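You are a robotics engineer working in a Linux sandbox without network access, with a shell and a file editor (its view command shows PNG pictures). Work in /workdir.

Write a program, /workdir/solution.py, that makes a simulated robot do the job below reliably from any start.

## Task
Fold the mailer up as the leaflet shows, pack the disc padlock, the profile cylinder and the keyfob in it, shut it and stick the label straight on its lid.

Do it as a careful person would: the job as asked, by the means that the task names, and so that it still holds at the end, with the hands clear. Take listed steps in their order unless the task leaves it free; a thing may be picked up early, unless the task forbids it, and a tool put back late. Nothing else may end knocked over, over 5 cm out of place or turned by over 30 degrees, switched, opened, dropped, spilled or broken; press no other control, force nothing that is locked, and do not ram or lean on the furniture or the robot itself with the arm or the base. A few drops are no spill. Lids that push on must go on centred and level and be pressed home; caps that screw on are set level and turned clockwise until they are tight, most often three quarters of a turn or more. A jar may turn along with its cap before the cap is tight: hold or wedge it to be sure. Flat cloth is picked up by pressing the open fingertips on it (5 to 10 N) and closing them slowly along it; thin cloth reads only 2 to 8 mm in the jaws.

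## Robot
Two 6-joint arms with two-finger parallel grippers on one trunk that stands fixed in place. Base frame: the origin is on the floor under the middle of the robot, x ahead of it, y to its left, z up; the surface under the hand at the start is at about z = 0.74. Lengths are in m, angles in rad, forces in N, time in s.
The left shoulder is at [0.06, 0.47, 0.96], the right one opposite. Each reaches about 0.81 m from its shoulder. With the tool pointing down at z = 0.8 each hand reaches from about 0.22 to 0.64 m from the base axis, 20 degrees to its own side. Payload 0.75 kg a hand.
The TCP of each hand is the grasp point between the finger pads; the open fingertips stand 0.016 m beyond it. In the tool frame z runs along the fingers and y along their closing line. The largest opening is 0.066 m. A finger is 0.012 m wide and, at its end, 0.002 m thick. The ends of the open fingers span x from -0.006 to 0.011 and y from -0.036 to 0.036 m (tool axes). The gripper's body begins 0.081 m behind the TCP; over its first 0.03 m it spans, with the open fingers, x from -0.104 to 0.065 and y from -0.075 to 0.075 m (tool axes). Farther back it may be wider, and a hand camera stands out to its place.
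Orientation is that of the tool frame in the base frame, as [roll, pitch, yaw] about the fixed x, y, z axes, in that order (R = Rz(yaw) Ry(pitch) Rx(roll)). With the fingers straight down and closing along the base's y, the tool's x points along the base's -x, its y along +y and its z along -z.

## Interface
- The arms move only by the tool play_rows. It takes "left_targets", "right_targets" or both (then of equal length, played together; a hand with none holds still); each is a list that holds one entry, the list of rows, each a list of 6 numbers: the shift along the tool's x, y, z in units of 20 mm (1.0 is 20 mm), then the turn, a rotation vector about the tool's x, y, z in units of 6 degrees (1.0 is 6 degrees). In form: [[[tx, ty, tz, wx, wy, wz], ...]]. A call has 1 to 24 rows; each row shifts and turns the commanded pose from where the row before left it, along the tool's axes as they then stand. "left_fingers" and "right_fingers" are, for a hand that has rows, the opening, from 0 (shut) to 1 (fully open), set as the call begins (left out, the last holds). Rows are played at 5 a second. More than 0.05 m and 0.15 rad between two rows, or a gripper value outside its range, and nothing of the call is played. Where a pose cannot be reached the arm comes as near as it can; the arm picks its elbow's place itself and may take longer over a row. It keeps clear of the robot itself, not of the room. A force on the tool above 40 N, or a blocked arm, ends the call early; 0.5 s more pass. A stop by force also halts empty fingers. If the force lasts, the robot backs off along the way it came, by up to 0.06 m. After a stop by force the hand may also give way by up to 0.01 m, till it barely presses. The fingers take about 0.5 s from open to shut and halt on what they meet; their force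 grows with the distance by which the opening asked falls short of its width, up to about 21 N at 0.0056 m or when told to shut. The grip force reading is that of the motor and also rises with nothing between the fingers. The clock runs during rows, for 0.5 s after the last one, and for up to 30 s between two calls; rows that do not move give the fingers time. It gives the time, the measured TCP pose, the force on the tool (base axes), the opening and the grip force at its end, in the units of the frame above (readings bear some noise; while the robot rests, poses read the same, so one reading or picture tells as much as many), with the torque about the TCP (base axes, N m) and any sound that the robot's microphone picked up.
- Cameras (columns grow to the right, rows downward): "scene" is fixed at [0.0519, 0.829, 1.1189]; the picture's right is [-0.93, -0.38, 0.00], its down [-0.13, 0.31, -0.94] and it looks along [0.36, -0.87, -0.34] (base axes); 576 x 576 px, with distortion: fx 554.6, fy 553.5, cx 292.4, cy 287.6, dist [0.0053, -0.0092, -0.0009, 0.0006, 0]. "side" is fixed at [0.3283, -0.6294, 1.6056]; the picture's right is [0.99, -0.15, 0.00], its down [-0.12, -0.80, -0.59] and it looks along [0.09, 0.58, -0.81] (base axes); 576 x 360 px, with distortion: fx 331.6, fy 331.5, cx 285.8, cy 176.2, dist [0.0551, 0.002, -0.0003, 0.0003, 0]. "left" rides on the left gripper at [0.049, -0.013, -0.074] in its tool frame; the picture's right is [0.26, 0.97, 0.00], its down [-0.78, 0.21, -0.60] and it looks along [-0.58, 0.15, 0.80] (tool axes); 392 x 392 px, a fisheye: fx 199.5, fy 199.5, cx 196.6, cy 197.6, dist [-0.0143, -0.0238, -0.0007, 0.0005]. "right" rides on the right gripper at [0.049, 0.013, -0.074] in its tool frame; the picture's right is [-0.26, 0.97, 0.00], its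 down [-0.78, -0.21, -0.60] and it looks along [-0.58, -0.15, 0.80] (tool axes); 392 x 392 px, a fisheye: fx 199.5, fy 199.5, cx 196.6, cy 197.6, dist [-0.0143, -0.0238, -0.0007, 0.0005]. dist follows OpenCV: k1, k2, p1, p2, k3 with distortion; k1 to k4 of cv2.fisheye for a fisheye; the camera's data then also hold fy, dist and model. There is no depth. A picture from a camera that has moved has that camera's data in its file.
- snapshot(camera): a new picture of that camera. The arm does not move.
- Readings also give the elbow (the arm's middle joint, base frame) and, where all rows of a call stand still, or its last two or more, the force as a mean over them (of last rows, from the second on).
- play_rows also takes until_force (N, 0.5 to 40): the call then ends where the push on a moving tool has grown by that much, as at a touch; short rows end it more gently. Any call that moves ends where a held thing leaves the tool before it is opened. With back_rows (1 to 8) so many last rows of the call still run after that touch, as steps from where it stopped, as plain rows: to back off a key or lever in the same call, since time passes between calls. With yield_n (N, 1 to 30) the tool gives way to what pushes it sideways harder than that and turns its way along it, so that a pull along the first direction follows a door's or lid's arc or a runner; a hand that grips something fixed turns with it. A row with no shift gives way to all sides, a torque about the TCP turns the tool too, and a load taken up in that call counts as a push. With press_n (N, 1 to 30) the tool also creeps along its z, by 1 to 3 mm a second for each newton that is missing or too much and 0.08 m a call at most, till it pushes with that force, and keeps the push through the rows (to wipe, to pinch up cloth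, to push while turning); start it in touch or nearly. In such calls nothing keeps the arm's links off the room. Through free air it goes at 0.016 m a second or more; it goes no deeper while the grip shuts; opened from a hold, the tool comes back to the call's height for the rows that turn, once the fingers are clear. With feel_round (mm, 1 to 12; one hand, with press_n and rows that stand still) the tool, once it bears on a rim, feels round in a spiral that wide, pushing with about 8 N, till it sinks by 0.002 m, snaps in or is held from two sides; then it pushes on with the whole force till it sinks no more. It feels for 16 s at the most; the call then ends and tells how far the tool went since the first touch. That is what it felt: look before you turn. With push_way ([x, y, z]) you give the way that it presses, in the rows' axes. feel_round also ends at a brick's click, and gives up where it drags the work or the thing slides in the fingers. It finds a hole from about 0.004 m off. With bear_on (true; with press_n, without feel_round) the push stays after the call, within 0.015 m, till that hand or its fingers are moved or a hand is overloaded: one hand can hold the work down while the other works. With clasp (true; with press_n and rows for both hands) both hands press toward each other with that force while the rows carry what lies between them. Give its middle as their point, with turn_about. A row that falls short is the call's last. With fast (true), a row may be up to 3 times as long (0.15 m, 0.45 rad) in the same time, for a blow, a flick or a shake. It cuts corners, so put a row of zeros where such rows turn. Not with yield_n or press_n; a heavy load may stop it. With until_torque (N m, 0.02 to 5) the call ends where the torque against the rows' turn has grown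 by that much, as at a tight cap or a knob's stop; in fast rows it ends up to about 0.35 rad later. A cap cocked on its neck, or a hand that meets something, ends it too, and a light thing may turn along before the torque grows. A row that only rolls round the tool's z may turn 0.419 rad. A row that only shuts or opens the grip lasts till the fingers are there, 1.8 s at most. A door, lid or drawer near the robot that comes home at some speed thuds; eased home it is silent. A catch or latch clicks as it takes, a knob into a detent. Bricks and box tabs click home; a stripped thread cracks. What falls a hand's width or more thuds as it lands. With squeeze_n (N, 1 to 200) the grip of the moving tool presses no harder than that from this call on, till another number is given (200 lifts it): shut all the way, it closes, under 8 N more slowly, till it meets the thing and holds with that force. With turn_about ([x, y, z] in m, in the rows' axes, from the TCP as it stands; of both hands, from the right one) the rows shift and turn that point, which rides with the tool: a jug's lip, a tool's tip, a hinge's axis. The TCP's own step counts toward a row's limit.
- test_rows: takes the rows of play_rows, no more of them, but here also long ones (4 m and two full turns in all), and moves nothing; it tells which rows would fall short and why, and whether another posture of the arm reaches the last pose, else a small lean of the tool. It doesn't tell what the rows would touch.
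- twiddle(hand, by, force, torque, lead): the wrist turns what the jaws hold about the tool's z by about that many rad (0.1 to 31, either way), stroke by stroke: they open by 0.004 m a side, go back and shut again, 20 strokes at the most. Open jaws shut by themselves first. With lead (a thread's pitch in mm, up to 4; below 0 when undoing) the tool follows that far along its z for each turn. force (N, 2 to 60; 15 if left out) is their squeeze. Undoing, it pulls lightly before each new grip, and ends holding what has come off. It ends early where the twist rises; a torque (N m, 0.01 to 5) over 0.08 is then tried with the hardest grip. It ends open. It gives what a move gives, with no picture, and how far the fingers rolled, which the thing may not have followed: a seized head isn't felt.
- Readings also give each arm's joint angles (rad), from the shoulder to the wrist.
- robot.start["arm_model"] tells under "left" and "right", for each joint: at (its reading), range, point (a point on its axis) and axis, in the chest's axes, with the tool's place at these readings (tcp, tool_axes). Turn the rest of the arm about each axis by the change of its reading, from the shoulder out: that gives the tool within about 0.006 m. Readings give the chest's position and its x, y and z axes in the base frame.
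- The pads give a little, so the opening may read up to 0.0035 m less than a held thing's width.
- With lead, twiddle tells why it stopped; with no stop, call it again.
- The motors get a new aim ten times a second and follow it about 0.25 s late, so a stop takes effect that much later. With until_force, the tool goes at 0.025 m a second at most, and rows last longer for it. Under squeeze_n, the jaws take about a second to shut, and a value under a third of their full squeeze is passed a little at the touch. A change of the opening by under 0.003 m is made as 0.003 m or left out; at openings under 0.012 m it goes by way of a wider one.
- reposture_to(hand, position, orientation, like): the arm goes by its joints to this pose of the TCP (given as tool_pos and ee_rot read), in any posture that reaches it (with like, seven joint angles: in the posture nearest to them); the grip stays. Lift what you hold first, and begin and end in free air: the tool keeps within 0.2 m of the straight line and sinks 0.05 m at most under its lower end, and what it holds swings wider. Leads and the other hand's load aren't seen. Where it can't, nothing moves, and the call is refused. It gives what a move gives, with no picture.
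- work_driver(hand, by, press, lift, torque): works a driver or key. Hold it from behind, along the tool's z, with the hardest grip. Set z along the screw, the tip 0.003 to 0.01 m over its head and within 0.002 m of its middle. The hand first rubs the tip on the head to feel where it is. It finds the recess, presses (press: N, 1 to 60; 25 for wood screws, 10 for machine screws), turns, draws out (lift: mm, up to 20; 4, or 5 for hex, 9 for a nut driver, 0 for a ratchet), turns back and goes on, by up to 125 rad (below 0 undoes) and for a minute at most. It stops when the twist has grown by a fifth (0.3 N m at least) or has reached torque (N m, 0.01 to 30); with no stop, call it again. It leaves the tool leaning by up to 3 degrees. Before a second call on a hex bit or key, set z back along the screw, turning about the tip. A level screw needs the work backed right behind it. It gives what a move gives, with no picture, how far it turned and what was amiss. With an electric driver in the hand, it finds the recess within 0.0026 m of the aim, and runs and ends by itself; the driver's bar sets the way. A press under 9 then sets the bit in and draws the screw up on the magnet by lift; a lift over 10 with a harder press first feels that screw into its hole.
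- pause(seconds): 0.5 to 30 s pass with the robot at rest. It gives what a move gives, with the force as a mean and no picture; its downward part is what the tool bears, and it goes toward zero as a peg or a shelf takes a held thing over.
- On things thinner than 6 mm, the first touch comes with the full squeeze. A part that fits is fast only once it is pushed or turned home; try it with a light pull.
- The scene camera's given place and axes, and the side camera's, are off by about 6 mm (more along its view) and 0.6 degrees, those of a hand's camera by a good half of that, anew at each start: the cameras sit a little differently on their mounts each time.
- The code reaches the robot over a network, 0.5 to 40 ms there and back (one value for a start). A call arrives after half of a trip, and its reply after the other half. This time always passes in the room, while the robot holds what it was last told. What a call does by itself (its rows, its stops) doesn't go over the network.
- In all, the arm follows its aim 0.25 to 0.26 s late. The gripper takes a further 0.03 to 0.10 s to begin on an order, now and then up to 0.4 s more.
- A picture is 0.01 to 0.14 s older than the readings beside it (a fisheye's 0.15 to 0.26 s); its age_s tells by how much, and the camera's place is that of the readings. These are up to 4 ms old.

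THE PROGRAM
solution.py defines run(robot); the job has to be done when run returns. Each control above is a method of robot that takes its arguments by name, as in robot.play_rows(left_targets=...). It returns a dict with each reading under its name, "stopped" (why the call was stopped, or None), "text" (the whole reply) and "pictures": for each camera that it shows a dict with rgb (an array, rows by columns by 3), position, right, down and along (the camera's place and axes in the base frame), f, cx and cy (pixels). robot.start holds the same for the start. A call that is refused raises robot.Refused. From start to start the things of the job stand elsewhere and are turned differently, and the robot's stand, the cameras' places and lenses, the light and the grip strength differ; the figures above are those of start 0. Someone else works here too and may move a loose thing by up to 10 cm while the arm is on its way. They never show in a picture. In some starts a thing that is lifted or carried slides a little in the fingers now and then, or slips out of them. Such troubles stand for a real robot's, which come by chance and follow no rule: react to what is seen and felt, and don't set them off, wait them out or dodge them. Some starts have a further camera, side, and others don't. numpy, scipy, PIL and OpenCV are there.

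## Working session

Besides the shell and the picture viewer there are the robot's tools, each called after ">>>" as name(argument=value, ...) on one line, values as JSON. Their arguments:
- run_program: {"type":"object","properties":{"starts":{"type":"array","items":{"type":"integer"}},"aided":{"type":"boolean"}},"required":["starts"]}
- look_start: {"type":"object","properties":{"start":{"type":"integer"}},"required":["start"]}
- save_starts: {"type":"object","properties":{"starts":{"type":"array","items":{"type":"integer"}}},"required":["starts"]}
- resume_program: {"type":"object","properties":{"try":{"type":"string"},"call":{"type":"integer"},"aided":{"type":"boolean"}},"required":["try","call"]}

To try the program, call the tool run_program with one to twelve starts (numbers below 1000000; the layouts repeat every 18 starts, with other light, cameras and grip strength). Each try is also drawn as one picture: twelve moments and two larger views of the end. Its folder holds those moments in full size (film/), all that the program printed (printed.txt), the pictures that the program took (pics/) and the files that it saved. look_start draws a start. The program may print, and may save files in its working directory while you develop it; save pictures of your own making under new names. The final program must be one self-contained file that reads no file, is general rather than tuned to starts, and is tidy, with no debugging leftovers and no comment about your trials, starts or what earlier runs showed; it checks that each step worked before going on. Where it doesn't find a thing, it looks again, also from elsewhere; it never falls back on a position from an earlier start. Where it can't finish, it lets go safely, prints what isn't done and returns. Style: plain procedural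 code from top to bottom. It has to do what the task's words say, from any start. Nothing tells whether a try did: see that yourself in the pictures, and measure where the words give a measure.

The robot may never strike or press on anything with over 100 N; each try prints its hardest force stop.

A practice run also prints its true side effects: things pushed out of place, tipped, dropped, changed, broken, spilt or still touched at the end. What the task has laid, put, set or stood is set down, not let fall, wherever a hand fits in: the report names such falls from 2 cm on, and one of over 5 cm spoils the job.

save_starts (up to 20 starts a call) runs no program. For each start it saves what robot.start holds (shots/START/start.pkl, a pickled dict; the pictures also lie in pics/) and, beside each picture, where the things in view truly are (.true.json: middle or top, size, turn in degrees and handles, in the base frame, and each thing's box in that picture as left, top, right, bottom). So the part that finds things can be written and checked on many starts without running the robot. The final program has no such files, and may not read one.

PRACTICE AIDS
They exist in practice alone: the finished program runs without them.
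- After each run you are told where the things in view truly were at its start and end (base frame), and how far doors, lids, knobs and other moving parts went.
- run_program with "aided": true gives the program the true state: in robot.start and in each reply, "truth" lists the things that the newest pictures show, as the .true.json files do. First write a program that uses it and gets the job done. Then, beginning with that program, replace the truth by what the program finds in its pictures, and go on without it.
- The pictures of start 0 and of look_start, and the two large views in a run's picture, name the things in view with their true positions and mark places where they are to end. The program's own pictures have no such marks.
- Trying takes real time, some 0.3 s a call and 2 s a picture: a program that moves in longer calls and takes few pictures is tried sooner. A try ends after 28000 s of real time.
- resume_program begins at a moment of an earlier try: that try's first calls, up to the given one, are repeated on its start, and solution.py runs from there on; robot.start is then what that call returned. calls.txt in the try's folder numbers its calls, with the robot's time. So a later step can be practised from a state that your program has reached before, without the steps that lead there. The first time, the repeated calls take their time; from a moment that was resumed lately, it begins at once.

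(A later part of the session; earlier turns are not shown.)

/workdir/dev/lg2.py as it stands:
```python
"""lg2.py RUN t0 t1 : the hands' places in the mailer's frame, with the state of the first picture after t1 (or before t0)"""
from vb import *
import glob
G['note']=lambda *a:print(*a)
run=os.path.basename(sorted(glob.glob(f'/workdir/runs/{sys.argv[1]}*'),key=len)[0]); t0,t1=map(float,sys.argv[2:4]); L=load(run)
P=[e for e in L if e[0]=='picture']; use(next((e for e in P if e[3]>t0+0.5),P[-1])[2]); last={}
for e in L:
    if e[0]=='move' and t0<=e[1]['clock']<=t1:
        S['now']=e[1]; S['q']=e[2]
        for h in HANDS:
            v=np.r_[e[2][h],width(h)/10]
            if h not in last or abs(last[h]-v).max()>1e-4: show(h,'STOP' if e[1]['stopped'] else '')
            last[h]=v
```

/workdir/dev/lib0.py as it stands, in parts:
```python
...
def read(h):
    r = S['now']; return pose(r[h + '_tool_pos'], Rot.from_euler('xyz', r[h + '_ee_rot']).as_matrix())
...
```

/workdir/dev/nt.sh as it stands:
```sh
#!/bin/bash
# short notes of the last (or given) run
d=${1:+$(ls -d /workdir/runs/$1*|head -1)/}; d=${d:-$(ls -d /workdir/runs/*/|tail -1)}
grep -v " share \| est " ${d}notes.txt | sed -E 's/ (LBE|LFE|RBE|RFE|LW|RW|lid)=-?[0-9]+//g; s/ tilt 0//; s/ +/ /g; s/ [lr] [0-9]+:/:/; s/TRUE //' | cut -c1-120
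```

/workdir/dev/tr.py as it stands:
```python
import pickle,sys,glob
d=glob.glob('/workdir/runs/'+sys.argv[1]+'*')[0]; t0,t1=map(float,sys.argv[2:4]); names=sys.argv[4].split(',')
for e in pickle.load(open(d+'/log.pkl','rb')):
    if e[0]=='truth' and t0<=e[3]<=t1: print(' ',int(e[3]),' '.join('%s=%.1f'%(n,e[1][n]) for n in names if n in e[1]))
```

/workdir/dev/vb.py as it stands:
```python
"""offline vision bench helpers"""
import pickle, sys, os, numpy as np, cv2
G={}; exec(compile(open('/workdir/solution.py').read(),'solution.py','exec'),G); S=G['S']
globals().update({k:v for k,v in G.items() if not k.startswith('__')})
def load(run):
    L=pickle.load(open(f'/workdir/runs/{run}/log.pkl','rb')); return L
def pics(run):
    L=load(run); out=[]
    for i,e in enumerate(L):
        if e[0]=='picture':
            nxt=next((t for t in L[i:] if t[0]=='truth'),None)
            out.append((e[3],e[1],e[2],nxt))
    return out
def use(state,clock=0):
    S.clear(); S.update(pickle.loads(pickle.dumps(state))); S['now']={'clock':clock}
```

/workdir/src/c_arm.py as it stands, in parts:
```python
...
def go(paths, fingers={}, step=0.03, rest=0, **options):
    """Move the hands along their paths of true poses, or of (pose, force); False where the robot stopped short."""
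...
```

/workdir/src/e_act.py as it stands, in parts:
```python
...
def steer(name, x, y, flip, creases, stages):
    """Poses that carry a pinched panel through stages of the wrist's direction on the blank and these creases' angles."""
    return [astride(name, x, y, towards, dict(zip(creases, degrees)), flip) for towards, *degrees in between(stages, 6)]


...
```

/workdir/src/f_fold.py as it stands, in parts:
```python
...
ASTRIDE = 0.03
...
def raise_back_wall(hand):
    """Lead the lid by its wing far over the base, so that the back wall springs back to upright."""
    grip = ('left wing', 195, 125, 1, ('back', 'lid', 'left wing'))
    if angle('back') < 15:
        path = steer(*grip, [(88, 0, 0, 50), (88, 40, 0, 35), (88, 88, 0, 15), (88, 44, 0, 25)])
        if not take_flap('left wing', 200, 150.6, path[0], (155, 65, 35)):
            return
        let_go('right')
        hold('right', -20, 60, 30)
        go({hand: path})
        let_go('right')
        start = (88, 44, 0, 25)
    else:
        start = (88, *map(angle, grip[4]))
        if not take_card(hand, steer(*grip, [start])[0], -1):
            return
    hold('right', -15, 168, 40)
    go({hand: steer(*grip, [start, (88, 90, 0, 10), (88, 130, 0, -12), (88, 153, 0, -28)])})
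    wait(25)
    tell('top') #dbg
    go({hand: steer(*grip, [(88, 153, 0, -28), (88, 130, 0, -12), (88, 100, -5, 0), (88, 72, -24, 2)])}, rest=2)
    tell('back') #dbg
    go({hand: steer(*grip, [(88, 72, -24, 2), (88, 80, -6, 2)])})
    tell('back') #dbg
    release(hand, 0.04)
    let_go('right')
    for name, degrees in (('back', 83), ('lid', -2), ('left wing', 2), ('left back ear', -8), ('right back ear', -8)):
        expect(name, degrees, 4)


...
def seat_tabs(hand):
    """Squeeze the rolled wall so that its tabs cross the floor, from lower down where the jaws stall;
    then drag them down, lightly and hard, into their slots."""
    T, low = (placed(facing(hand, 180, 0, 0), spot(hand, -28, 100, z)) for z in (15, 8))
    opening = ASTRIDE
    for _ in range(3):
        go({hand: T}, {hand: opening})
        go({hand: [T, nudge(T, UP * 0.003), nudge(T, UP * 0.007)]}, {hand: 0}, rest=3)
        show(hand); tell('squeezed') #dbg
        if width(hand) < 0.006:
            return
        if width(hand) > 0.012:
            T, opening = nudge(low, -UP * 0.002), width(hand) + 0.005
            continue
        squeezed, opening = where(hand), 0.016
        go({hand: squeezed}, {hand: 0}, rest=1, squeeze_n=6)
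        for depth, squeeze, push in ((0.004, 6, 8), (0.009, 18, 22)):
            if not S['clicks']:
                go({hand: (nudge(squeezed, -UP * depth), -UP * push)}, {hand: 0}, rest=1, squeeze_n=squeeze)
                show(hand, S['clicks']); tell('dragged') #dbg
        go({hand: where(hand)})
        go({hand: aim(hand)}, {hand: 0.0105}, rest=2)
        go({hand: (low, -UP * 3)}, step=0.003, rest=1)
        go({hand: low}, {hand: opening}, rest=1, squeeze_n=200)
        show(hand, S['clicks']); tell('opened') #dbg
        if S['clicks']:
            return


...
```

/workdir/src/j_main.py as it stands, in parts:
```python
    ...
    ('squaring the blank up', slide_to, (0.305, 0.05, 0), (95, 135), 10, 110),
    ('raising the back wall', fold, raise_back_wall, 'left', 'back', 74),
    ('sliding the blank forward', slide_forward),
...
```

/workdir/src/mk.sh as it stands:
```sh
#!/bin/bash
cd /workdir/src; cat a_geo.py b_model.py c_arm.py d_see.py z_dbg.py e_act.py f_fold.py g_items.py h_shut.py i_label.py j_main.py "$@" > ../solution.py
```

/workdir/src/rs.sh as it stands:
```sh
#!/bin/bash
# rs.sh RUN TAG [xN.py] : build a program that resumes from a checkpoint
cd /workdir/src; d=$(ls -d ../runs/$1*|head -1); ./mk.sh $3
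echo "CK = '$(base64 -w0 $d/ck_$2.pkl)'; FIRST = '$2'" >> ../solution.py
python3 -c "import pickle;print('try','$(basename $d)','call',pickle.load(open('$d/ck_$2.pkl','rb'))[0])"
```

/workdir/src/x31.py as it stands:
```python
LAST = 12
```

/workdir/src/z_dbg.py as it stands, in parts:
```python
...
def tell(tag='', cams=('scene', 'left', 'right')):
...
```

```bash
cd /workdir/dev; python3 tr.py 088_start19 200 880 'back,lid,left wing,right wing'; python3 lg2.py 088_start19 274 285 | head -40; ./nt.sh | head -20
```

```text
  273 back=144.4 lid=13.4 left wing=-26.6 right wing=0.1
  279 back=62.0 lid=-9.3 left wing=3.5
  282 back=73.7 lid=0.6 left wing=2.7 right wing=0.1
  307 back=74.3 lid=0.6 left wing=2.8 right wing=0.1
  395 back=75.0 lid=0.6 left wing=2.8 right wing=0.1
 l 278: 123 127 122.2 err -2.7 1.7 6.3 F -2 -2 5 w 2.2
 r 278: -12 -164 5.6 err 2.6 -0.1 -0.8 F -4 -3 23 w 50.2
 l 282: 95 128 132.7 err 4.6 3.1 0.8 F 5 1 -4 w 1.9
 l 284: 91 125 132.9 err 0.6 -0.2 1.1 F 0 0 -5 w 40.0
 169 == step 3 raising the back wall
 273 top (6 1 -1) back=144
 279 back (4 1 -1) back=62
 282 back (4 1 -1) back=74
 307 (8 0 -1) back=74
 307 == step 4 sliding the blank forward
 313 label [-2.8 -3.6 -1.2] [ 0. -0. -10.2] 0.53
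 313 label [-2.6 0.9 2.3] [0. 0. 0.3] 1.0
 313 label [-4. 4.2 -1.3] [ 0. -0. -4.5] 0.53
 313 label [-2.8 0.7 2.3] [0. 0. 0.3] 1.0
 313 label [-2.2 0.8 2.3] [0. 0. 0.3] 1.0
 319 label [ 4.4 -2. -1.8] [0. 0. 0.2] 1.0
 340 == step 5 folding the left back ear
 395 (8 -1 -1) back=75
 403 end
```

```bash
cd /workdir/src; python3 - <<'E'
s=open('f_fold.py').read()
s=s.replace("(88, 72, -24, 2)","(88, 69, -28, 2)").replace("    tell('back') #dbg\n    go({hand: steer(*grip, [(88, 69, -28, 2), (88, 80, -6, 2)])})\n    tell('back') #dbg\n","    tell('back') #dbg\n    go({hand: steer(*grip, [(88, 69, -28, 2), (88, 80, -7, 2)])})\n")
s=s.replace("(('back', 83), ('lid', -2),","(('back', 75), ('lid', -1),")
s=s.replace('''so that the back wall springs back to upright."""''','''so that the back wall stays up; then bend the lid itself straight again."""''')
open('f_fold.py','w').write(s)
s=open('j_main.py').read()
s=s.replace("'back', 74","'back', 69")
open('j_main.py','w').write(s)
E
./mk.sh; python3 fake.py 1 2>&1 | cut -c1-150 | head -60;  ./rs.sh 085_start22 11 x31.py
```

```text
== step 0
== step 1
== step 2
== step 3
== step 4
== step 5
== step 6
== step 7
   214.8 CLOSE right back ear right 8 [-24. -22.   3.]
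   224.4 CLOSE right back ear right 8 [-24. -22.   3.]
   233.0 CLOSE table left 20 [-76. 129.  44.]
== step 8
== step 9
== step 10
== step 11
== step 12
== step 13
== step 14
   543.7 CLOSE right wall top left 6 [  4. -59.  11.]
   543.7 CLOSE right inner wall left 6 [  4. -59.  11.]
== step 15
== step 16
== step 17
== step 18
== step 19
== step 20
   681.9 CLOSE feeder right 9 [ 195. -509.   79.]
time 750.2 retries []
calls 882 time 750.2
try 085_start22 call 462
```

>>> resume_program(try="085_start22", call=462, aided=true)

```text
start 22: the program ran to its end; ended at 814 s after 143 calls; force stops 1, the hardest at 40 N; side effects: none; picture: runs/089_start22/film.png
truly, at the start (base frame, m): mailer middle [0.271, 0.143, 0.741], turned -100.0 degrees; disc padlock middle [0.396, 0.331, 0.749], turned 36.0 degrees; mailer inside top [0.275, 0.143, 0.743], turned -100.0 degrees; profile cylinder middle [0.435, 0.479, 0.748], turned 145.0 degrees; keyfob middle [0.555, 0.42, 0.748], turned 130.0 degrees; label middle [0.465, -0.29, 0.815], turned -71.0 degrees; mailer right outer wall middle [0.247, 0.008, 0.741], turned to 0.0 degrees (shut 90.0, open 0.0); mailer right wall top middle [0.24, -0.028, 0.741], turned to 0.0 degrees (shut 90.0, open 0.0); mailer right back ear middle [0.34, 0.001, 0.741], turned to 0.0 degrees (shut 90.0, open 0.0); mailer right inner wall middle [0.234, -0.064, 0.741], turned to 0.0 degrees (shut 90.0, open 0.0); mailer right front ear middle [0.156, 0.034, 0.741], turned to -0.0 degrees (shut 90.0, open 0.0); mailer right lid wing middle [0.436, -0.005, 0.741], turned to 0.0 degrees (shut 90.0, open 0.0); mailer back wall middle [0.365, 0.126, 0.741], turned to -0.0 degrees (shut 90.0, open 0.0); mailer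 front wall middle [0.178, 0.16, 0.741], turned to 0.0 degrees (shut 90.0, open 0.0); mailer lid middle [0.456, 0.11, 0.741], turned to -0.0 degrees (shut 90.0, open 0.0); mailer left inner wall middle [0.308, 0.35, 0.741], turned to 0.0 degrees (shut 90.0, open 0.0)
truly, at the end (base frame, m): mailer middle [0.391, 0.087, 0.741], turned -86.0 degrees; disc padlock middle [0.314, 0.519, 0.749], turned 88.0 degrees; mailer inside top [0.394, 0.087, 0.743], turned -86.0 degrees; profile cylinder middle [0.435, 0.479, 0.748], turned 145.0 degrees; keyfob middle [0.555, 0.42, 0.748], turned 130.0 degrees; label middle [0.465, -0.29, 0.815], turned -71.0 degrees; mailer tuck flap middle [0.443, 0.09, 0.958], turned to 0.0 degrees (shut 90.0, open 0.0); mailer left lid wing middle [0.441, 0.207, 0.869], turned to -2.6 degrees (shut 90.0, open 0.0); mailer right lid wing middle [0.456, -0.026, 0.869], turned to 0.1 degrees (shut 90.0, open 0.0); mailer lid middle [0.448, 0.09, 0.868], turned to 1.9 degrees (shut 90.0, open 0.0); mailer left wall top middle [0.384, 0.187, 0.809], turned to 89.7 degrees (shut 90.0, open 0.0); mailer left inner wall middle [0.384, 0.183, 0.776], turned to 89.7 degrees (shut 90.0, open 0.0); mailer left outer wall middle [0.383, 0.19, 0.775], turned to 89.6 degrees (shut 90.0, open 0.0); mailer left front ear middle [0.349, 0.184, 0.774], turned to 89.5 degrees (shut 90.0, open 0.0); mailer left back ear middle [0.417, 0.189, 0.773], turned to 89.6 degrees (shut 90.0, open 0.0); mailer right front ear middle [0.362, -0.013, 0.774], turned to 96.0 degrees (shut 90.0, open 0.0)
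truly, parts that move: mailer right outer wall turns from 90 (shut) to 0 (open) degrees: 0 at the start, -1.2 to 2.4 on the way, 0 at the end; mailer right wall top turns from 90 (shut) to 0 (open) degrees: 0 at the start, -0.1 to 2.7 on the way, 0 at the end; mailer right back ear turns from 90 (shut) to 0 (open) degrees: 0 at the start, -16.5 to 162.5 on the way, 91.4 at the end; mailer right inner wall turns from 90 (shut) to 0 (open) degrees: 0 at the start, 0 to 0.8 on the way, 0.7 at the end; mailer right front ear turns from 90 (shut) to 0 (open) degrees: -0 at the start, -26 to 171.6 on the way, 96 at the end; mailer right lid wing turns from 90 (shut) to 0 (open) degrees: 0 at the start, 0 to 0.1 on the way, 0.1 at the end; mailer back wall turns from 90 (shut) to 0 (open) degrees: -0 at the start, -0 to 91 on the way, 91 at the end; mailer front wall turns from 90 (shut) to 0 (open) degrees: 0 at the start, 0 to 90.9 on the way, 88.3 at the end
time 814.0 retries []
```

```bash
cd /workdir/dev; ./nt.sh | head -40
```

```text
 667 == step 11 rolling the left side in
 701 level (-5 -4 1) back=74 front=90 LOW=90 LWT=50 LIW=20
 722 astride (-4 -3 2) back=91 front=88 LOW=90 LWT=99 LIW=61
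 741: -28 96 23.5 err 0.5 -3.7 1.5 F 5 -7 -6 w 17.9
 741 squeezed (-4 0 0 tilt 1) back=91 front=88 LOW=89 LWT=79 LIW=91
 744: -29 101 10.8 err -1.2 1.2 -2.2 F 0 -2 -8 w 8.4
 744 squeezed (-6 1 0 tilt 1) back=91 front=88 LOW=90 LWT=69 LIW=111
 747 0: -30 102 3.6 err -0.8 0.4 -3.1 F 0 0 8 w 9.0
 747 dragged (-6 1 0) back=91 front=88 LOW=90 LWT=70 LIW=110
 749 0: -30 102 3.4 err -1.0 0.7 1.7 F -1 2 28 w 8.7
 749 dragged (-6 1 0) back=91 front=88 LOW=90 LWT=72 LIW=109
 756 0: -28 100 7.6 err 0.4 -0.3 -0.4 F 0 -1 -6 w 15.7
 756 opened (-6 1 0) back=91 front=88 LOW=90 LWT=76 LIW=104
 759: -27 100 12.6 err 0.6 -0.4 -0.4 F 2 -2 -9 w 8.4
 759 squeezed (-6 -1 1 tilt 2) back=91 front=88 LOW=90 LWT=76 LIW=104 ROW=2
 762 0: -27 99 6.8 err 0.4 -0.2 -1.8 F -3 1 9 w 9.0
 762 dragged (-6 -1 1) back=91 front=88 LOW=90 LWT=78 LIW=102
 764 2: -27 99 5.8 err 0.5 -0.1 2.2 F -2 2 28 w 8.4
 764 dragged (-6 -1 1) back=91 front=88 LOW=90 LWT=80 LIW=100
 770 2: -30 101 6.6 err -1.6 0.9 -1.3 F 4 -3 -6 w 16.0
 770 opened (-6 -1 1) back=91 front=88 LOW=90 LWT=80 LIW=99
 793 (-2 1 0) front=88 LOW=90 LWT=80 LIW=99
 803 2: -3 99 70.2 err -0.6 2.1 -0.8 F 2 0 21 w 0.0
 807 pressed (-2 2 0) back=91 front=88 LOW=90 LWT=90 LIW=90
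 814 end
```

```bash
cd /workdir/runs; for d in 077_* 084_* 085_*; do echo "== $d $(grep -c ' pick ' $d/notes.txt) picks, $(grep -c ' survey ' $d/notes.txt) surveys"; grep " pick " $d/notes.txt | python3 -c "
import sys,re
for l in sys.stdin:
    m=re.findall(r'\[([^\]]*)\]',l); a,b=[[float(x) for x in k.split()] for k in m[:2]]
    if abs(a[0]-b[0])+abs(a[1]-b[1])>0.025: print('   moved',l.strip()[:120])
"; grep "   ! " $d/notes.txt | cut -c1-200 | head -4; done
```

```text
== 077_start0 6 picks, 1 surveys
  793    ! 793.9 stopped in row 2 (left hand): the force on the tool passed its limit at 40 N (the readings are from after the stop); the commanded pose is now the measured one []
 1349    ! 1349.9 stopped (right hand): the force on the tool passed its limit at 40 N (the readings are from after the stop); the commanded pose is now the measured one ['stopped (right hand): the fo
 1365    ! 1365.9 stopped (right hand): the arm was blocked (hand on something outside); the commanded pose is now the measured one ['stopped (right hand): the arm was blocked (hand on something outsi
== 077_start4 4 picks, 1 surveys
== 077_start5 6 picks, 2 surveys
  965    ! 965.8 stopped in row 6 (left hand): the held thing left the tool; the commanded pose is now the measured one []
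== 077_start6 7 picks, 3 surveys
== 077_start7 4 picks, 2 surveys
   77    ! 77.8 stopped in row 6 (left hand): the held thing left the tool; the commanded pose is now the measured one []
== 077_start8 7 picks, 2 surveys
== 084_start0 6 picks, 1 surveys
 1326    ! 1326.1 stopped in row 1 (left hand): the held thing left the tool; the commanded pose is now the measured one []
== 084_start10 5 picks, 1 surveys
 1225    ! 1225.2 stopped in row 2 (left hand): the held thing left the tool; the commanded pose is now the measured one []
 1231    ! 1231.3 stopped in row 1 (left hand): the held thing left the tool; the commanded pose is now the measured one []
== 084_start5 5 picks, 1 surveys
 1215    ! 1215.6 None ["right hand out of reach, approached as far as the arm can: row 1 (row 1: the arm would meet the robot's body; short by 0.019 m and 0.0 rad)"]
 1229    ! 1229.0 stopped in row 1 (left hand): the held thing left the tool; the commanded pose is now the measured one []
== 084_start7 6 picks, 1 surveys
 1264    ! 1264.3 stopped in row 1 (left hand): the held thing left the tool; the commanded pose is now the measured one []
 1278    ! 1278.4 stopped in row 1 (left hand): the held thing left the tool; the commanded pose is now the measured one []
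== 084_start8 8 picks, 1 surveys
   moved 1024 pick keyfob 0.88 [0.46 0.52 0.  ] [0.468 0.549 0.035] 8
   moved 1027 pick keyfob 0.89 [0.468 0.549 0.035] [0.478 0.577 0.07 ] 8
 1265    ! 1265.5 stopped in row 2 (left hand): the held thing left the tool; the commanded pose is now the measured one []
 1267    ! 1267.8 stopped in row 1 (left hand): the held thing left the tool; the commanded pose is now the measured one []
== 084_start9 6 picks, 1 surveys
== 085_start11 7 picks, 3 surveys
== 085_start12 7 picks, 2 surveys
== 085_start13 6 picks, 1 surveys
 1273    ! 1273.1 stopped in row 1 (left hand): the held thing left the tool; the commanded pose is now the measured one []
== 085_start14 5 picks, 1 surveys
 1294    ! 1294.5 stopped in row 1 (left hand): the held thing left the tool; the commanded pose is now the measured one []
== 085_start15 6 picks, 1 surveys
 1277    ! 1277.8 None ["right hand out of reach, approached as far as the arm can: row 2 (row 2: the arm would meet the robot's body; short by 0.024 m and 0.0 rad)"]
 1293    ! 1293.5 stopped in row 1 (left hand): the held thing left the tool; the commanded pose is now the measured one []
== 085_start16 6 picks, 3 surveys
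== 085_start17 6 picks, 2 surveys
 1113    ! 1113.0 stopped in row 7 (left hand): the held thing left the tool; the commanded pose is now the measured one []
 1329    ! 1329.4 stopped in row 1 (left hand): the held thing left the tool; the commanded pose is now the measured one []
 1344    ! 1344.3 stopped in row 1 (left hand): the held thing left the tool; the commanded pose is now the measured one []
== 085_start19 3 picks, 6 surveys
== 085_start20 7 picks, 1 surveys
   moved 1058 pick profile cylinder 0.8 [0.52 0.44 0.  ] [0.445 0.423 3.142] 8
== 085_start22 1 picks, 1 surveys
  413    ! 413.0 stopped in row 5 (left hand): the force on the tool passed its limit at 40 N (the readings are from after the stop); the commanded pose is now the measured one []
  806    ! 806.8 stopped in row 3 (left hand): the arm was blocked; the commanded pose is now the measured one []
  911    ! 911.0 stopped in row 3 (left hand): the force on the tool passed its limit at 40 N (the readings are from after the stop); the commanded pose is now the measured one []
  977    ! 977.0 stopped in row 3 (left hand): the arm was blocked; the commanded pose is now the measured one []
== 085_start24 6 picks, 1 surveys
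 1270    ! 1270.0 stopped in row 1 (left hand): the held thing left the tool; the commanded pose is now the measured one []
 1270    ! 1270.9 stopped in row 1 (left hand): the held thing left the tool; the commanded pose is now the measured one []
== 085_start3 6 picks, 1 surveys
 1281    ! 1281.4 stopped in row 1 (left hand): the held thing left the tool; the commanded pose is now the measured one []
```

```bash
cd /workdir/src; python3 - <<'E'
s=open('f_fold.py').read()
s=s.replace("""    opening = ASTRIDE
    for _ in range(3):""","""    opening = ASTRIDE
    for _ in range(4):""")
open('f_fold.py','w').write(s)
E
./mk.sh; seq 0 17 | xargs -P2 -I{} sh -c 'python3 fake.py {} > /tmp/dry{}.txt 2>&1'; grep "UNREACH\|LIMIT\|Stopped\|Error\|STRETCH\|SINGULAR" /tmp/dry*.txt | cut -c1-200; tail -n1 -q /tmp/dry*.txt | tr '\n' ';'; tail -c 300 ../solution.py
```

```text
/tmp/dry15.txt:   456.0 NEAR LIMIT/JUMP right [ -38. -196.   64.] [0.86 0.37 2.08 0.8  0.22 0.25] [ 0.04 -0.02 -0.03 -0.47 -0.02  0.5 ]
calls 899 time 767.4;calls 882 time 750.2;calls 881 time 750.3;calls 913 time 768.7;calls 915 time 767.3;calls 899 time 767.2;calls 883 time 748.1;calls 899 time 767.8;calls 899 time 765.8;calls 885 time 749.1;calls 899 time 765.6;calls 902 time 767.3;calls 865 time 734.2;calls 883 time 752.9;calls 899 time 769.0;calls 899 time 766.8;calls 897 time 765.4;calls 897 time 763.6;ork'
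        except (RuntimeError, robot.Refused) as error:
            trouble = error
        if trouble:
            print('Stopped at %s: %s. Not done: %s.' % (what, trouble, ', '.join(later[0] for later in STEPS[number:])))
            break
    dump() #dbg
    clear_hands()
    summary() #dbg
```

>>> run_program(starts=[25,27,29,30,31,32,35,36,37,38,40,42], aided=true)

```text
start 25: the program ran to its end; ended at 200 s after 155 calls; force stops 0; side effects: none; picture: runs/090_start25/film.png
truly, at the start (base frame, m): mailer middle [0.292, -0.007, 0.741], turned -54.0 degrees; disc padlock middle [0.281, 0.343, 0.749], turned 102.0 degrees; mailer inside top [0.296, -0.005, 0.743], turned -54.0 degrees; profile cylinder middle [0.417, 0.289, 0.748], turned 34.0 degrees; keyfob middle [0.591, 0.244, 0.748], turned 98.0 degrees; label middle [0.43, -0.369, 0.815], turned -93.0 degrees; mailer left lid wing middle [0.376, 0.199, 0.741], turned to 0.0 degrees (shut 90.0, open 0.0); mailer left back ear middle [0.293, 0.151, 0.741], turned to 0.0 degrees (shut 90.0, open 0.0); mailer front wall middle [0.216, -0.063, 0.741], turned to 0.0 degrees (shut 90.0, open 0.0); mailer lid middle [0.444, 0.104, 0.741], turned to -0.0 degrees (shut 90.0, open 0.0); mailer right front ear middle [0.292, -0.165, 0.741], turned to -0.0 degrees (shut 90.0, open 0.0); mailer right outer wall middle [0.373, -0.118, 0.741], turned to 0.0 degrees (shut 90.0, open 0.0); mailer tuck flap middle [0.517, 0.157, 0.741], turned to -0.0 degrees (shut 90.0, open 0.0); mailer back wall middle [0.369, 0.049, 0.741], turned to -0.0 degrees (shut 90.0, open 0.0); mailer left wall top middle [0.19, 0.133, 0.741], turned to 0.0 degrees (shut 90.0, open 0.0); mailer left outer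 wall middle [0.211, 0.103, 0.741], turned to 0.0 degrees (shut 90.0, open 0.0)
truly, at the end (base frame, m): mailer middle [0.292, -0.007, 0.741], turned -54.0 degrees; disc padlock middle [0.281, 0.343, 0.749], turned 102.0 degrees; mailer inside top [0.296, -0.005, 0.743], turned -54.0 degrees; profile cylinder middle [0.523, 0.438, 0.748], turned 1.0 degrees; keyfob middle [0.447, 0.516, 0.748], turned -180.0 degrees; label middle [0.43, -0.369, 0.815], turned -93.0 degrees; label feeder middle [0.456, -0.37, 0.777], turned -93.0 degrees; mailer right inner wall middle [0.416, -0.177, 0.741], turned to 0.0 degrees (shut 90.0, open 0.0); mailer right front ear middle [0.292, -0.165, 0.741], turned to -0.0 degrees (shut 90.0, open 0.0); mailer right wall top middle [0.395, -0.147, 0.741], turned to 0.0 degrees (shut 90.0, open 0.0); mailer right outer wall middle [0.373, -0.118, 0.741], turned to 0.0 degrees (shut 90.0, open 0.0); mailer right back ear middle [0.443, -0.055, 0.741], turned to 0.0 degrees (shut 90.0, open 0.0); mailer front wall middle [0.216, -0.063, 0.741], turned to 0.0 degrees (shut 90.0, open 0.0)
truly, parts that move: mailer left lid wing turns from 90 (shut) to 0 (open) degrees: 0 at the start, 0 to 0 on the way, 0 at the end; mailer left back ear turns from 90 (shut) to 0 (open) degrees: 0 at the start, 0 to 0 on the way, 0 at the end; mailer front wall turns from 90 (shut) to 0 (open) degrees: 0 at the start, 0 to 0 on the way, 0 at the end; mailer lid turns from 90 (shut) to 0 (open) degrees: -0 at the start, -0 to -0 on the way, -0 at the end; mailer right front ear turns from 90 (shut) to 0 (open) degrees: -0 at the start, -0 to -0 on the way, -0 at the end; mailer right outer wall turns from 90 (shut) to 0 (open) degrees: 0 at the start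, 0 to 0 on the way, 0 at the end; mailer tuck flap turns from 90 (shut) to 0 (open) degrees: -0 at the start, -0 to -0 on the way, -0 at the end; mailer back wall turns from 90 (shut) to 0 (open) degrees: -0 at the start, -0 to -0 on the way, -0 at the end
Stopped at clearing room to fold: it did not work. Not done: clearing room to fold, squaring the blank up, raising the back wall, sliding the blank forward, folding the left back ear, folding the right back ear, raising the front wall, folding the left front ear, folding the right front ear, lifting the left side, rolling the left side in, lifting the right side, rolling the right side in, packing the profile cylinder, packing the keyfob, packing the disc padlock, folding the right wing, folding the left wing, shutting the lid, sticking the label on.
time 200.3 retries []

start 27: the program ran to its end; ended at 1427 s after 1077 calls; force stops 0; side effects: none; picture: runs/090_start27/film.png
truly, at the start (base frame, m): mailer middle [0.303, 0.05, 0.741], turned -79.0 degrees; disc padlock middle [0.36, 0.398, 0.749], turned 43.0 degrees; mailer inside top [0.307, 0.05, 0.743], turned -79.0 degrees; profile cylinder middle [0.461, 0.341, 0.748], turned 2.0 degrees; keyfob middle [0.56, 0.303, 0.748], turned -168.0 degrees; label middle [0.467, -0.316, 0.815], turned -57.0 degrees; mailer right outer wall middle [0.329, -0.085, 0.741], turned to 0.0 degrees (shut 90.0, open 0.0); mailer right front ear middle [0.235, -0.093, 0.741], turned to -0.0 degrees (shut 90.0, open 0.0); mailer right wall top middle [0.336, -0.121, 0.741], turned to 0.0 degrees (shut 90.0, open 0.0); mailer front wall middle [0.21, 0.032, 0.741], turned to 0.0 degrees (shut 90.0, open 0.0); mailer right inner wall middle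 [0.343, -0.157, 0.741], turned to 0.0 degrees (shut 90.0, open 0.0); mailer right back ear middle [0.419, -0.058, 0.741], turned to 0.0 degrees (shut 90.0, open 0.0); mailer left back ear middle [0.371, 0.192, 0.741], turned to 0.0 degrees (shut 90.0, open 0.0); mailer left lid wing middle [0.467, 0.2, 0.741], turned to 0.0 degrees (shut 90.0, open 0.0); mailer back wall middle [0.397, 0.067, 0.741], turned to -0.0 degrees (shut 90.0, open 0.0); mailer left inner wall middle [0.264, 0.256, 0.741], turned to 0.0 degrees (shut 90.0, open 0.0)
truly, at the end (base frame, m): mailer middle [0.385, 0.087, 0.741], turned -85.0 degrees; disc padlock middle [0.386, 0.088, 0.752], turned -83.0 degrees; mailer inside top [0.389, 0.087, 0.743], turned -85.0 degrees; profile cylinder middle [0.389, 0.031, 0.751], turned -174.0 degrees; keyfob middle [0.38, 0.146, 0.751], turned 2.0 degrees; label middle [0.384, 0.066, 0.808], turned -85.0 degrees; mailer left wall top middle [0.376, 0.187, 0.808], turned to 91.3 degrees (shut 90.0, open 0.0); mailer lid middle [0.385, 0.087, 0.806], turned to 91.5 degrees (shut 90.0, open 0.0); mailer left lid wing middle [0.378, 0.176, 0.781], turned to 95.7 degrees (shut 90.0, open 0.0); mailer left inner wall middle [0.376, 0.183, 0.775], turned to 88.1 degrees (shut 90.0, open 0.0); mailer left outer wall middle [0.376, 0.19, 0.775], turned to 89.6 degrees (shut 90.0, open 0.0); mailer left front ear middle [0.342, 0.184, 0.774], turned to 89.5 degrees (shut 90.0, open 0.0); mailer left back ear middle [0.409, 0.189, 0.773], turned to 89.6 degrees (shut 90.0, open 0.0); mailer right wall top middle [0.393, -0.013, 0.808], turned to 92.2 degrees (shut 90.0, open 0.0); mailer front wall middle [0.323, 0.081, 0.775], turned to 89.4 degrees (shut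 90.0, open 0.0); mailer back wall middle [0.446, 0.092, 0.775], turned to 90.7 degrees (shut 90.0, open 0.0)
truly, parts that move: mailer right outer wall turns from 90 (shut) to 0 (open) degrees: 0 at the start, -3.7 to 90.4 on the way, 89.6 at the end; mailer right front ear turns from 90 (shut) to 0 (open) degrees: -0 at the start, -20.3 to 162.5 on the way, 89.5 at the end; mailer right wall top turns from 90 (shut) to 0 (open) degrees: 0 at the start, -0.3 to 98.4 on the way, 92.2 at the end; mailer front wall turns from 90 (shut) to 0 (open) degrees: 0 at the start, 0 to 92.2 on the way, 89.4 at the end; mailer right inner wall turns from 90 (shut) to 0 (open) degrees: 0 at the start, 0 to 110.2 on the way, 87.2 at the end; mailer right back ear turns from 90 (shut) to 0 (open) degrees: 0 at the start, -19.8 to 161.4 on the way, 89.6 at the end; mailer left back ear turns from 90 (shut) to 0 (open) degrees: 0 at the start, -8.4 to 163.3 on the way, 89.6 at the end; mailer left lid wing turns from 90 (shut) to 0 (open) degrees: 0 at the start, -26.7 to 161.3 on the way, 95.7 at the end
time 1427.1 retries []

start 29: the program ran to its end; ended at 1475 s after 1135 calls; force stops 0; side effects: none; picture: runs/090_start29/film.png
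truly, at the start (base frame, m): mailer middle [0.343, 0.02, 0.741], turned -62.0 degrees; disc padlock middle [0.408, 0.386, 0.749], turned 44.0 degrees; mailer inside top [0.346, 0.022, 0.743], turned -62.0 degrees; profile cylinder middle [0.478, 0.303, 0.748], turned 14.0 degrees; keyfob middle [0.68, 0.321, 0.748], turned -61.0 degrees; label middle [0.584, -0.309, 0.815], turned -95.0 degrees; mailer right outer wall middle [0.407, -0.101, 0.741], turned to 0.0 degrees (shut 90.0, open 0.0); mailer front wall middle [0.259, -0.024, 0.741], turned to 0.0 degrees (shut 90.0, open 0.0); mailer right front ear middle [0.319, -0.136, 0.741], turned to -0.0 degrees (shut 90.0, open 0.0); mailer right wall top middle [0.424, -0.133, 0.741], turned to 0.0 degrees (shut 90.0, open 0.0); mailer back wall middle [0.427, 0.065, 0.741], turned to -0.0 degrees (shut 90.0, open 0.0); mailer right back ear middle [0.485, -0.049, 0.741], turned to 0.0 degrees (shut 90.0, open 0.0); mailer right inner wall middle [0.441, -0.166, 0.741], turned to 0.0 degrees (shut 90.0, open 0.0); mailer left back ear middle [0.366, 0.177, 0.741], turned to 0.0 degrees (shut 90.0, open 0.0); mailer left lid wing middle [0.455, 0.212, 0.741], turned to 0.0 degrees (shut 90.0, open 0.0); mailer left outer wall middle [0.279, 0.141, 0.741], turned to 0.0 degrees (shut 90.0, open 0.0)
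truly, at the end (base frame, m): mailer middle [0.388, 0.084, 0.741], turned -86.0 degrees; disc padlock middle [0.391, 0.085, 0.752], turned -85.0 degrees; mailer inside top [0.392, 0.085, 0.743], turned -86.0 degrees; profile cylinder middle [0.394, 0.028, 0.751], turned -175.0 degrees; keyfob middle [0.387, 0.143, 0.751], turned -179.0 degrees; label middle [0.391, 0.062, 0.808], turned -87.0 degrees; mailer left wall top middle [0.381, 0.184, 0.808], turned to 91.2 degrees (shut 90.0, open 0.0); mailer lid middle [0.389, 0.084, 0.806], turned to 91.5 degrees (shut 90.0, open 0.0); mailer left lid wing middle [0.383, 0.174, 0.781], turned to 95.2 degrees (shut 90.0, open 0.0); mailer left inner wall middle [0.382, 0.181, 0.775], turned to 88.2 degrees (shut 90.0, open 0.0); mailer left outer wall middle [0.381, 0.188, 0.775], turned to 89.6 degrees (shut 90.0, open 0.0); mailer left front ear middle [0.347, 0.182, 0.774], turned to 89.5 degrees (shut 90.0, open 0.0); mailer left back ear middle [0.415, 0.187, 0.773], turned to 89.6 degrees (shut 90.0, open 0.0); mailer right wall top middle [0.395, -0.016, 0.808], turned to 92.2 degrees (shut 90.0, open 0.0); mailer back wall middle [0.449, 0.089, 0.775], turned to 90.7 degrees (shut 90.0, open 0.0); mailer front wall middle [0.327, 0.08, 0.775], turned to 89.4 degrees (shut 90.0, open 0.0)
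truly, parts that move: mailer right outer wall turns from 90 (shut) to 0 (open) degrees: 0 at the start, -2.9 to 90.4 on the way, 89.6 at the end; mailer front wall turns from 90 (shut) to 0 (open) degrees: 0 at the start, 0 to 92.2 on the way, 89.4 at the end; mailer right front ear turns from 90 (shut) to 0 (open) degrees: -0 at the start, -16.7 to 163.9 on the way, 89.5 at the end; mailer right wall top turns from 90 (shut) to 0 (open) degrees: 0 at the start, -0.3 to 98.1 on the way, 92.2 at the end; mailer back wall turns from 90 (shut) to 0 (open) degrees: -0 at the start, -0 to 91.1 on the way, 90.7 at the end; mailer right back ear turns from 90 (shut) to 0 (open) degrees: 0 at the start, -16.9 to 163.8 on the way, 89.6 at the end; mailer right inner wall turns from 90 (shut) to 0 (open) degrees: 0 at the start, 0 to 110.7 on the way, 87.2 at the end; mailer left back ear turns from 90 (shut) to 0 (open) degrees: 0 at the start, -5.9 to 164.3 on the way, 89.6 at the end
time 1474.8 retries []

start 30: the program ran to its end; ended at 1505 s after 1159 calls; force stops 0; side effects: none; picture: runs/090_start30/film.png
truly, at the start (base frame, m): mailer middle [0.336, 0.004, 0.741], turned -64.0 degrees; disc padlock middle [0.687, 0.405, 0.749], turned -6.0 degrees; mailer inside top [0.34, 0.006, 0.743], turned -64.0 degrees; profile cylinder middle [0.541, 0.304, 0.748], turned 146.0 degrees; keyfob middle [0.681, 0.216, 0.748], turned 13.0 degrees; label middle [0.5, -0.33, 0.815], turned -95.0 degrees; mailer front wall middle [0.251, -0.038, 0.741], turned to 0.0 degrees (shut 90.0, open 0.0); mailer right front ear middle [0.308, -0.152, 0.741], turned to -0.0 degrees (shut 90.0, open 0.0); mailer right outer wall middle [0.396, -0.119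, 0.741], turned to 0.0 degrees (shut 90.0, open 0.0); mailer right wall top middle [0.412, -0.152, 0.741], turned to 0.0 degrees (shut 90.0, open 0.0); mailer left front ear middle [0.196, 0.077, 0.741], turned to -0.0 degrees (shut 90.0, open 0.0); mailer back wall middle [0.422, 0.046, 0.741], turned to -0.0 degrees (shut 90.0, open 0.0); mailer left outer wall middle [0.276, 0.127, 0.741], turned to 0.0 degrees (shut 90.0, open 0.0); mailer right inner wall middle [0.428, -0.185, 0.741], turned to 0.0 degrees (shut 90.0, open 0.0); mailer right back ear middle [0.476, -0.07, 0.741], turned to 0.0 degrees (shut 90.0, open 0.0); mailer left wall top middle [0.26, 0.16, 0.741], turned to 0.0 degrees (shut 90.0, open 0.0)
truly, at the end (base frame, m): mailer middle [0.392, 0.093, 0.741], turned -85.0 degrees; disc padlock middle [0.396, 0.09, 0.752], turned -85.0 degrees; mailer inside top [0.396, 0.093, 0.743], turned -85.0 degrees; profile cylinder middle [0.396, 0.035, 0.751], turned 5.0 degrees; keyfob middle [0.388, 0.147, 0.751], turned -177.0 degrees; label middle [0.392, 0.072, 0.808], turned -85.0 degrees; mailer left wall top middle [0.383, 0.192, 0.808], turned to 91.4 degrees (shut 90.0, open 0.0); mailer lid middle [0.393, 0.093, 0.806], turned to 91.5 degrees (shut 90.0, open 0.0); mailer left lid wing middle [0.385, 0.181, 0.781], turned to 97.0 degrees (shut 90.0, open 0.0); mailer left inner wall middle [0.384, 0.189, 0.775], turned to 88.0 degrees (shut 90.0, open 0.0); mailer left outer wall middle [0.383, 0.196, 0.775], turned to 89.6 degrees (shut 90.0, open 0.0); mailer left front ear middle [0.349, 0.189, 0.774], turned to 89.5 degrees (shut 90.0, open 0.0); mailer left back ear middle [0.417, 0.195, 0.773], turned to 89.6 degrees (shut 90.0,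 open 0.0); mailer right wall top middle [0.401, -0.007, 0.808], turned to 91.6 degrees (shut 90.0, open 0.0); mailer back wall middle [0.453, 0.098, 0.775], turned to 90.8 degrees (shut 90.0, open 0.0); mailer front wall middle [0.33, 0.087, 0.775], turned to 89.4 degrees (shut 90.0, open 0.0)
truly, parts that move: mailer front wall turns from 90 (shut) to 0 (open) degrees: 0 at the start, 0 to 92.2 on the way, 89.4 at the end; mailer right front ear turns from 90 (shut) to 0 (open) degrees: -0 at the start, -19 to 163.9 on the way, 89.5 at the end; mailer right outer wall turns from 90 (shut) to 0 (open) degrees: 0 at the start, -4.7 to 90.4 on the way, 89.6 at the end; mailer right wall top turns from 90 (shut) to 0 (open) degrees: 0 at the start, -0.1 to 98.9 on the way, 91.6 at the end; mailer left front ear turns from 90 (shut) to 0 (open) degrees: -0 at the start, -39.3 to 157.8 on the way, 89.5 at the end; mailer back wall turns from 90 (shut) to 0 (open) degrees: -0 at the start, -0 to 91.1 on the way, 90.8 at the end; mailer left outer wall turns from 90 (shut) to 0 (open) degrees: 0 at the start, -0.1 to 90.4 on the way, 89.6 at the end; mailer right inner wall turns from 90 (shut) to 0 (open) degrees: 0 at the start, 0 to 110.7 on the way, 87.8 at the end
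time 1504.9 retries []

start 31: the program ran to its end; ended at 1194 s after 921 calls; force stops 0; side effects: none; picture: runs/090_start31/film.png
truly, at the start (base frame, m): mailer middle [0.277, 0.023, 0.741], turned -87.0 degrees; disc padlock middle [0.247, 0.347, 0.749], turned 103.0 degrees; mailer inside top [0.281, 0.024, 0.743], turned -87.0 degrees; profile cylinder middle [0.487, 0.277, 0.748], turned 80.0 degrees; keyfob middle [0.614, 0.178, 0.748], turned 89.0 degrees; label middle [0.45, -0.353, 0.815], turned -114.0 degrees; mailer left back ear middle [0.363, 0.156, 0.741], turned to 0.0 degrees (shut 90.0, open 0.0); mailer left lid wing middle [0.459, 0.151, 0.741], turned to 0.0 degrees (shut 90.0, open 0.0); mailer left inner wall middle [0.264, 0.233, 0.741], turned to 0.0 degrees (shut 90.0, open 0.0); mailer left wall top middle [0.267, 0.197, 0.741], turned to 0.0 degrees (shut 90.0, open 0.0); mailer left outer wall middle [0.269, 0.16, 0.741], turned to 0.0 degrees (shut 90.0, open 0.0); mailer right outer wall middle [0.285, -0.113, 0.741], turned to 0.0 degrees (shut 90.0, open 0.0); mailer back wall middle [0.372, 0.029, 0.741], turned to -0.0 degrees (shut 90.0, open 0.0); mailer right back ear middle [0.378, -0.099, 0.741], turned to 0.0 degrees (shut 90.0, open 0.0); mailer front wall middle [0.182, 0.018, 0.741], turned to 0.0 degrees (shut 90.0, open 0.0); mailer right wall top middle [0.287, -0.15, 0.741], turned to 0.0 degrees (shut 90.0, open 0.0)
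truly, at the end (base frame, m): mailer middle [0.392, 0.085, 0.741], turned -88.0 degrees; disc padlock middle [0.252, 0.527, 0.749], turned 89.0 degrees; mailer inside top [0.396, 0.085, 0.743], turned -88.0 degrees; profile cylinder middle [0.395, 0.029, 0.751], turned -177.0 degrees; keyfob middle [0.391, 0.14, 0.751], turned 1.0 degrees; label middle [0.45, -0.353, 0.815], turned -114.0 degrees; label feeder middle [0.474, -0.363, 0.777], turned -114.0 degrees; mailer left lid wing middle [0.447, 0.205, 0.869], turned to 0.8 degrees (shut 90.0, open 0.0); mailer right lid wing middle [0.457, -0.029, 0.869], turned to 0.1 degrees (shut 90.0, open 0.0); mailer tuck flap middle [0.451, 0.088, 0.958], turned to 0.0 degrees (shut 90.0, open 0.0); mailer right wall top middle [0.396, -0.015, 0.808], turned to 91.9 degrees (shut 90.0, open 0.0); mailer left wall top middle [0.387, 0.185, 0.808], turned to 90.6 degrees (shut 90.0, open 0.0); mailer right outer wall middle [0.396, -0.018, 0.775], turned to 89.6 degrees (shut 90.0, open 0.0); mailer right front ear middle [0.362, -0.016, 0.774], turned to 89.5 degrees (shut 90.0, open 0.0); mailer right inner wall middle [0.396, -0.011, 0.775], turned to 87.5 degrees (shut 90.0, open 0.0); mailer left back ear middle [0.421, 0.187, 0.773], turned to 89.6 degrees (shut 90.0, open 0.0)
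truly, parts that move: mailer left back ear turns from 90 (shut) to 0 (open) degrees: 0 at the start, -14.8 to 162.8 on the way, 89.6 at the end; mailer left lid wing turns from 90 (shut) to 0 (open) degrees: 0 at the start, -26.6 to 50 on the way, 0.8 at the end; mailer left inner wall turns from 90 (shut) to 0 (open) degrees: 0 at the start, 0 to 110.9 on the way, 88.8 at the end; mailer left wall top turns from 90 (shut) to 0 (open) degrees: 0 at the start, -0.1 to 98 on the way, 90.6 at the end; mailer left outer wall turns from 90 (shut) to 0 (open) degrees: 0 at the start, -0.1 to 90.5 on the way, 89.6 at the end; mailer right outer wall turns from 90 (shut) to 0 (open) degrees: 0 at the start, -6 to 90.4 on the way, 89.6 at the end; mailer back wall turns from 90 (shut) to 0 (open) degrees: -0 at the start, -0 to 90.6 on the way, 90.5 at the end; mailer right back ear turns from 90 (shut) to 0 (open) degrees: 0 at the start, -14.8 to 162.5 on the way, 89.6 at the end
Stopped at packing the disc padlock: it did not work. Not done: packing the disc padlock, folding the right wing, folding the left wing, shutting the lid, sticking the label on.
time 1193.9 retries []

start 32: the program ran to its end; ended at 1412 s after 1087 calls; force stops 0; side effects: none; picture: runs/090_start32/film.png
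truly, at the start (base frame, m): mailer middle [0.305, 0.078, 0.741], turned -83.0 degrees; disc padlock middle [0.534, 0.313, 0.749], turned -169.0 degrees; mailer inside top [0.309, 0.078, 0.743], turned -83.0 degrees; profile cylinder middle [0.412, 0.32, 0.748], turned -10.0 degrees; keyfob middle [0.63, 0.393, 0.748], turned 85.0 degrees; label middle [0.615, -0.258, 0.815], turned -101.0 degrees; mailer left back ear middle [0.382, 0.216, 0.741], turned to 0.0 degrees (shut 90.0, open 0.0); mailer left inner wall middle [0.279, 0.286, 0.741], turned to 0.0 degrees (shut 90.0, open 0.0); mailer left lid wing middle [0.478, 0.218, 0.741], turned to 0.0 degrees (shut 90.0, open 0.0); mailer left wall top middle [0.283, 0.25, 0.741], turned to 0.0 degrees (shut 90.0, open 0.0); mailer left outer wall middle [0.288, 0.214, 0.741], turned to 0.0 degrees (shut 90.0, open 0.0); mailer right outer wall middle [0.322, -0.058, 0.741], turned to 0.0 degrees (shut 90.0, open 0.0); mailer right wall top middle [0.327, -0.095, 0.741], turned to 0.0 degrees (shut 90.0, open 0.0); mailer right front ear middle [0.228, -0.06, 0.741], turned to -0.0 degrees (shut 90.0, open 0.0); mailer right inner wall middle [0.332, -0.131, 0.741], turned to 0.0 degrees (shut 90.0, open 0.0); mailer right back ear middle [0.414, -0.037, 0.741], turned to 0.0 degrees (shut 90.0, open 0.0)
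truly, at the end (base frame, m): mailer middle [0.403, 0.09, 0.741], turned -85.0 degrees; disc padlock middle [0.403, 0.09, 0.752], turned 97.0 degrees; mailer inside top [0.407, 0.09, 0.743], turned -85.0 degrees; profile cylinder middle [0.408, 0.034, 0.751], turned -176.0 degrees; keyfob middle [0.397, 0.148, 0.751], turned 5.0 degrees; label middle [0.406, 0.068, 0.808], turned -86.0 degrees; mailer left wall top middle [0.394, 0.19, 0.808], turned to 91.4 degrees (shut 90.0, open 0.0); mailer lid middle [0.404, 0.09, 0.806], turned to 91.5 degrees (shut 90.0, open 0.0); mailer left lid wing middle [0.396, 0.18, 0.781], turned to 94.3 degrees (shut 90.0, open 0.0); mailer left inner wall middle [0.395, 0.186, 0.775], turned to 88.0 degrees (shut 90.0, open 0.0); mailer left outer wall middle [0.394, 0.193, 0.775], turned to 89.6 degrees (shut 90.0, open 0.0); mailer left front ear middle [0.36, 0.187, 0.774], turned to 89.5 degrees (shut 90.0, open 0.0); mailer left back ear middle [0.428, 0.193, 0.773], turned to 89.6 degrees (shut 90.0, open 0.0); mailer right wall top middle [0.412, -0.01, 0.808], turned to 92.7 degrees (shut 90.0, open 0.0); mailer back wall middle [0.464, 0.095, 0.775], turned to 90.7 degrees (shut 90.0, open 0.0); mailer front wall middle [0.342, 0.084, 0.775], turned to 89.4 degrees (shut 90.0, open 0.0)
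truly, parts that move: mailer left back ear turns from 90 (shut) to 0 (open) degrees: 0 at the start, -14.5 to 161.4 on the way, 89.6 at the end; mailer left inner wall turns from 90 (shut) to 0 (open) degrees: 0 at the start, 0 to 110.3 on the way, 88 at the end; mailer left lid wing turns from 90 (shut) to 0 (open) degrees: 0 at the start, -26.5 to 161.6 on the way, 94.3 at the end; mailer left wall top turns from 90 (shut) to 0 (open) degrees: 0 at the start, -0.1 to 98.1 on the way, 91.4 at the end; mailer left outer wall turns from 90 (shut) to 0 (open) degrees: 0 at the start, -0.1 to 90.5 on the way, 89.6 at the end; mailer right outer wall turns from 90 (shut) to 0 (open) degrees: 0 at the start, -5.7 to 90.4 on the way, 89.6 at the end; mailer right wall top turns from 90 (shut) to 0 (open) degrees: 0 at the start, -0.2 to 98 on the way, 92.7 at the end; mailer right front ear turns from 90 (shut) to 0 (open) degrees: -0 at the start, -13.2 to 162.8 on the way, 89.5 at the end
time 1411.5 retries []

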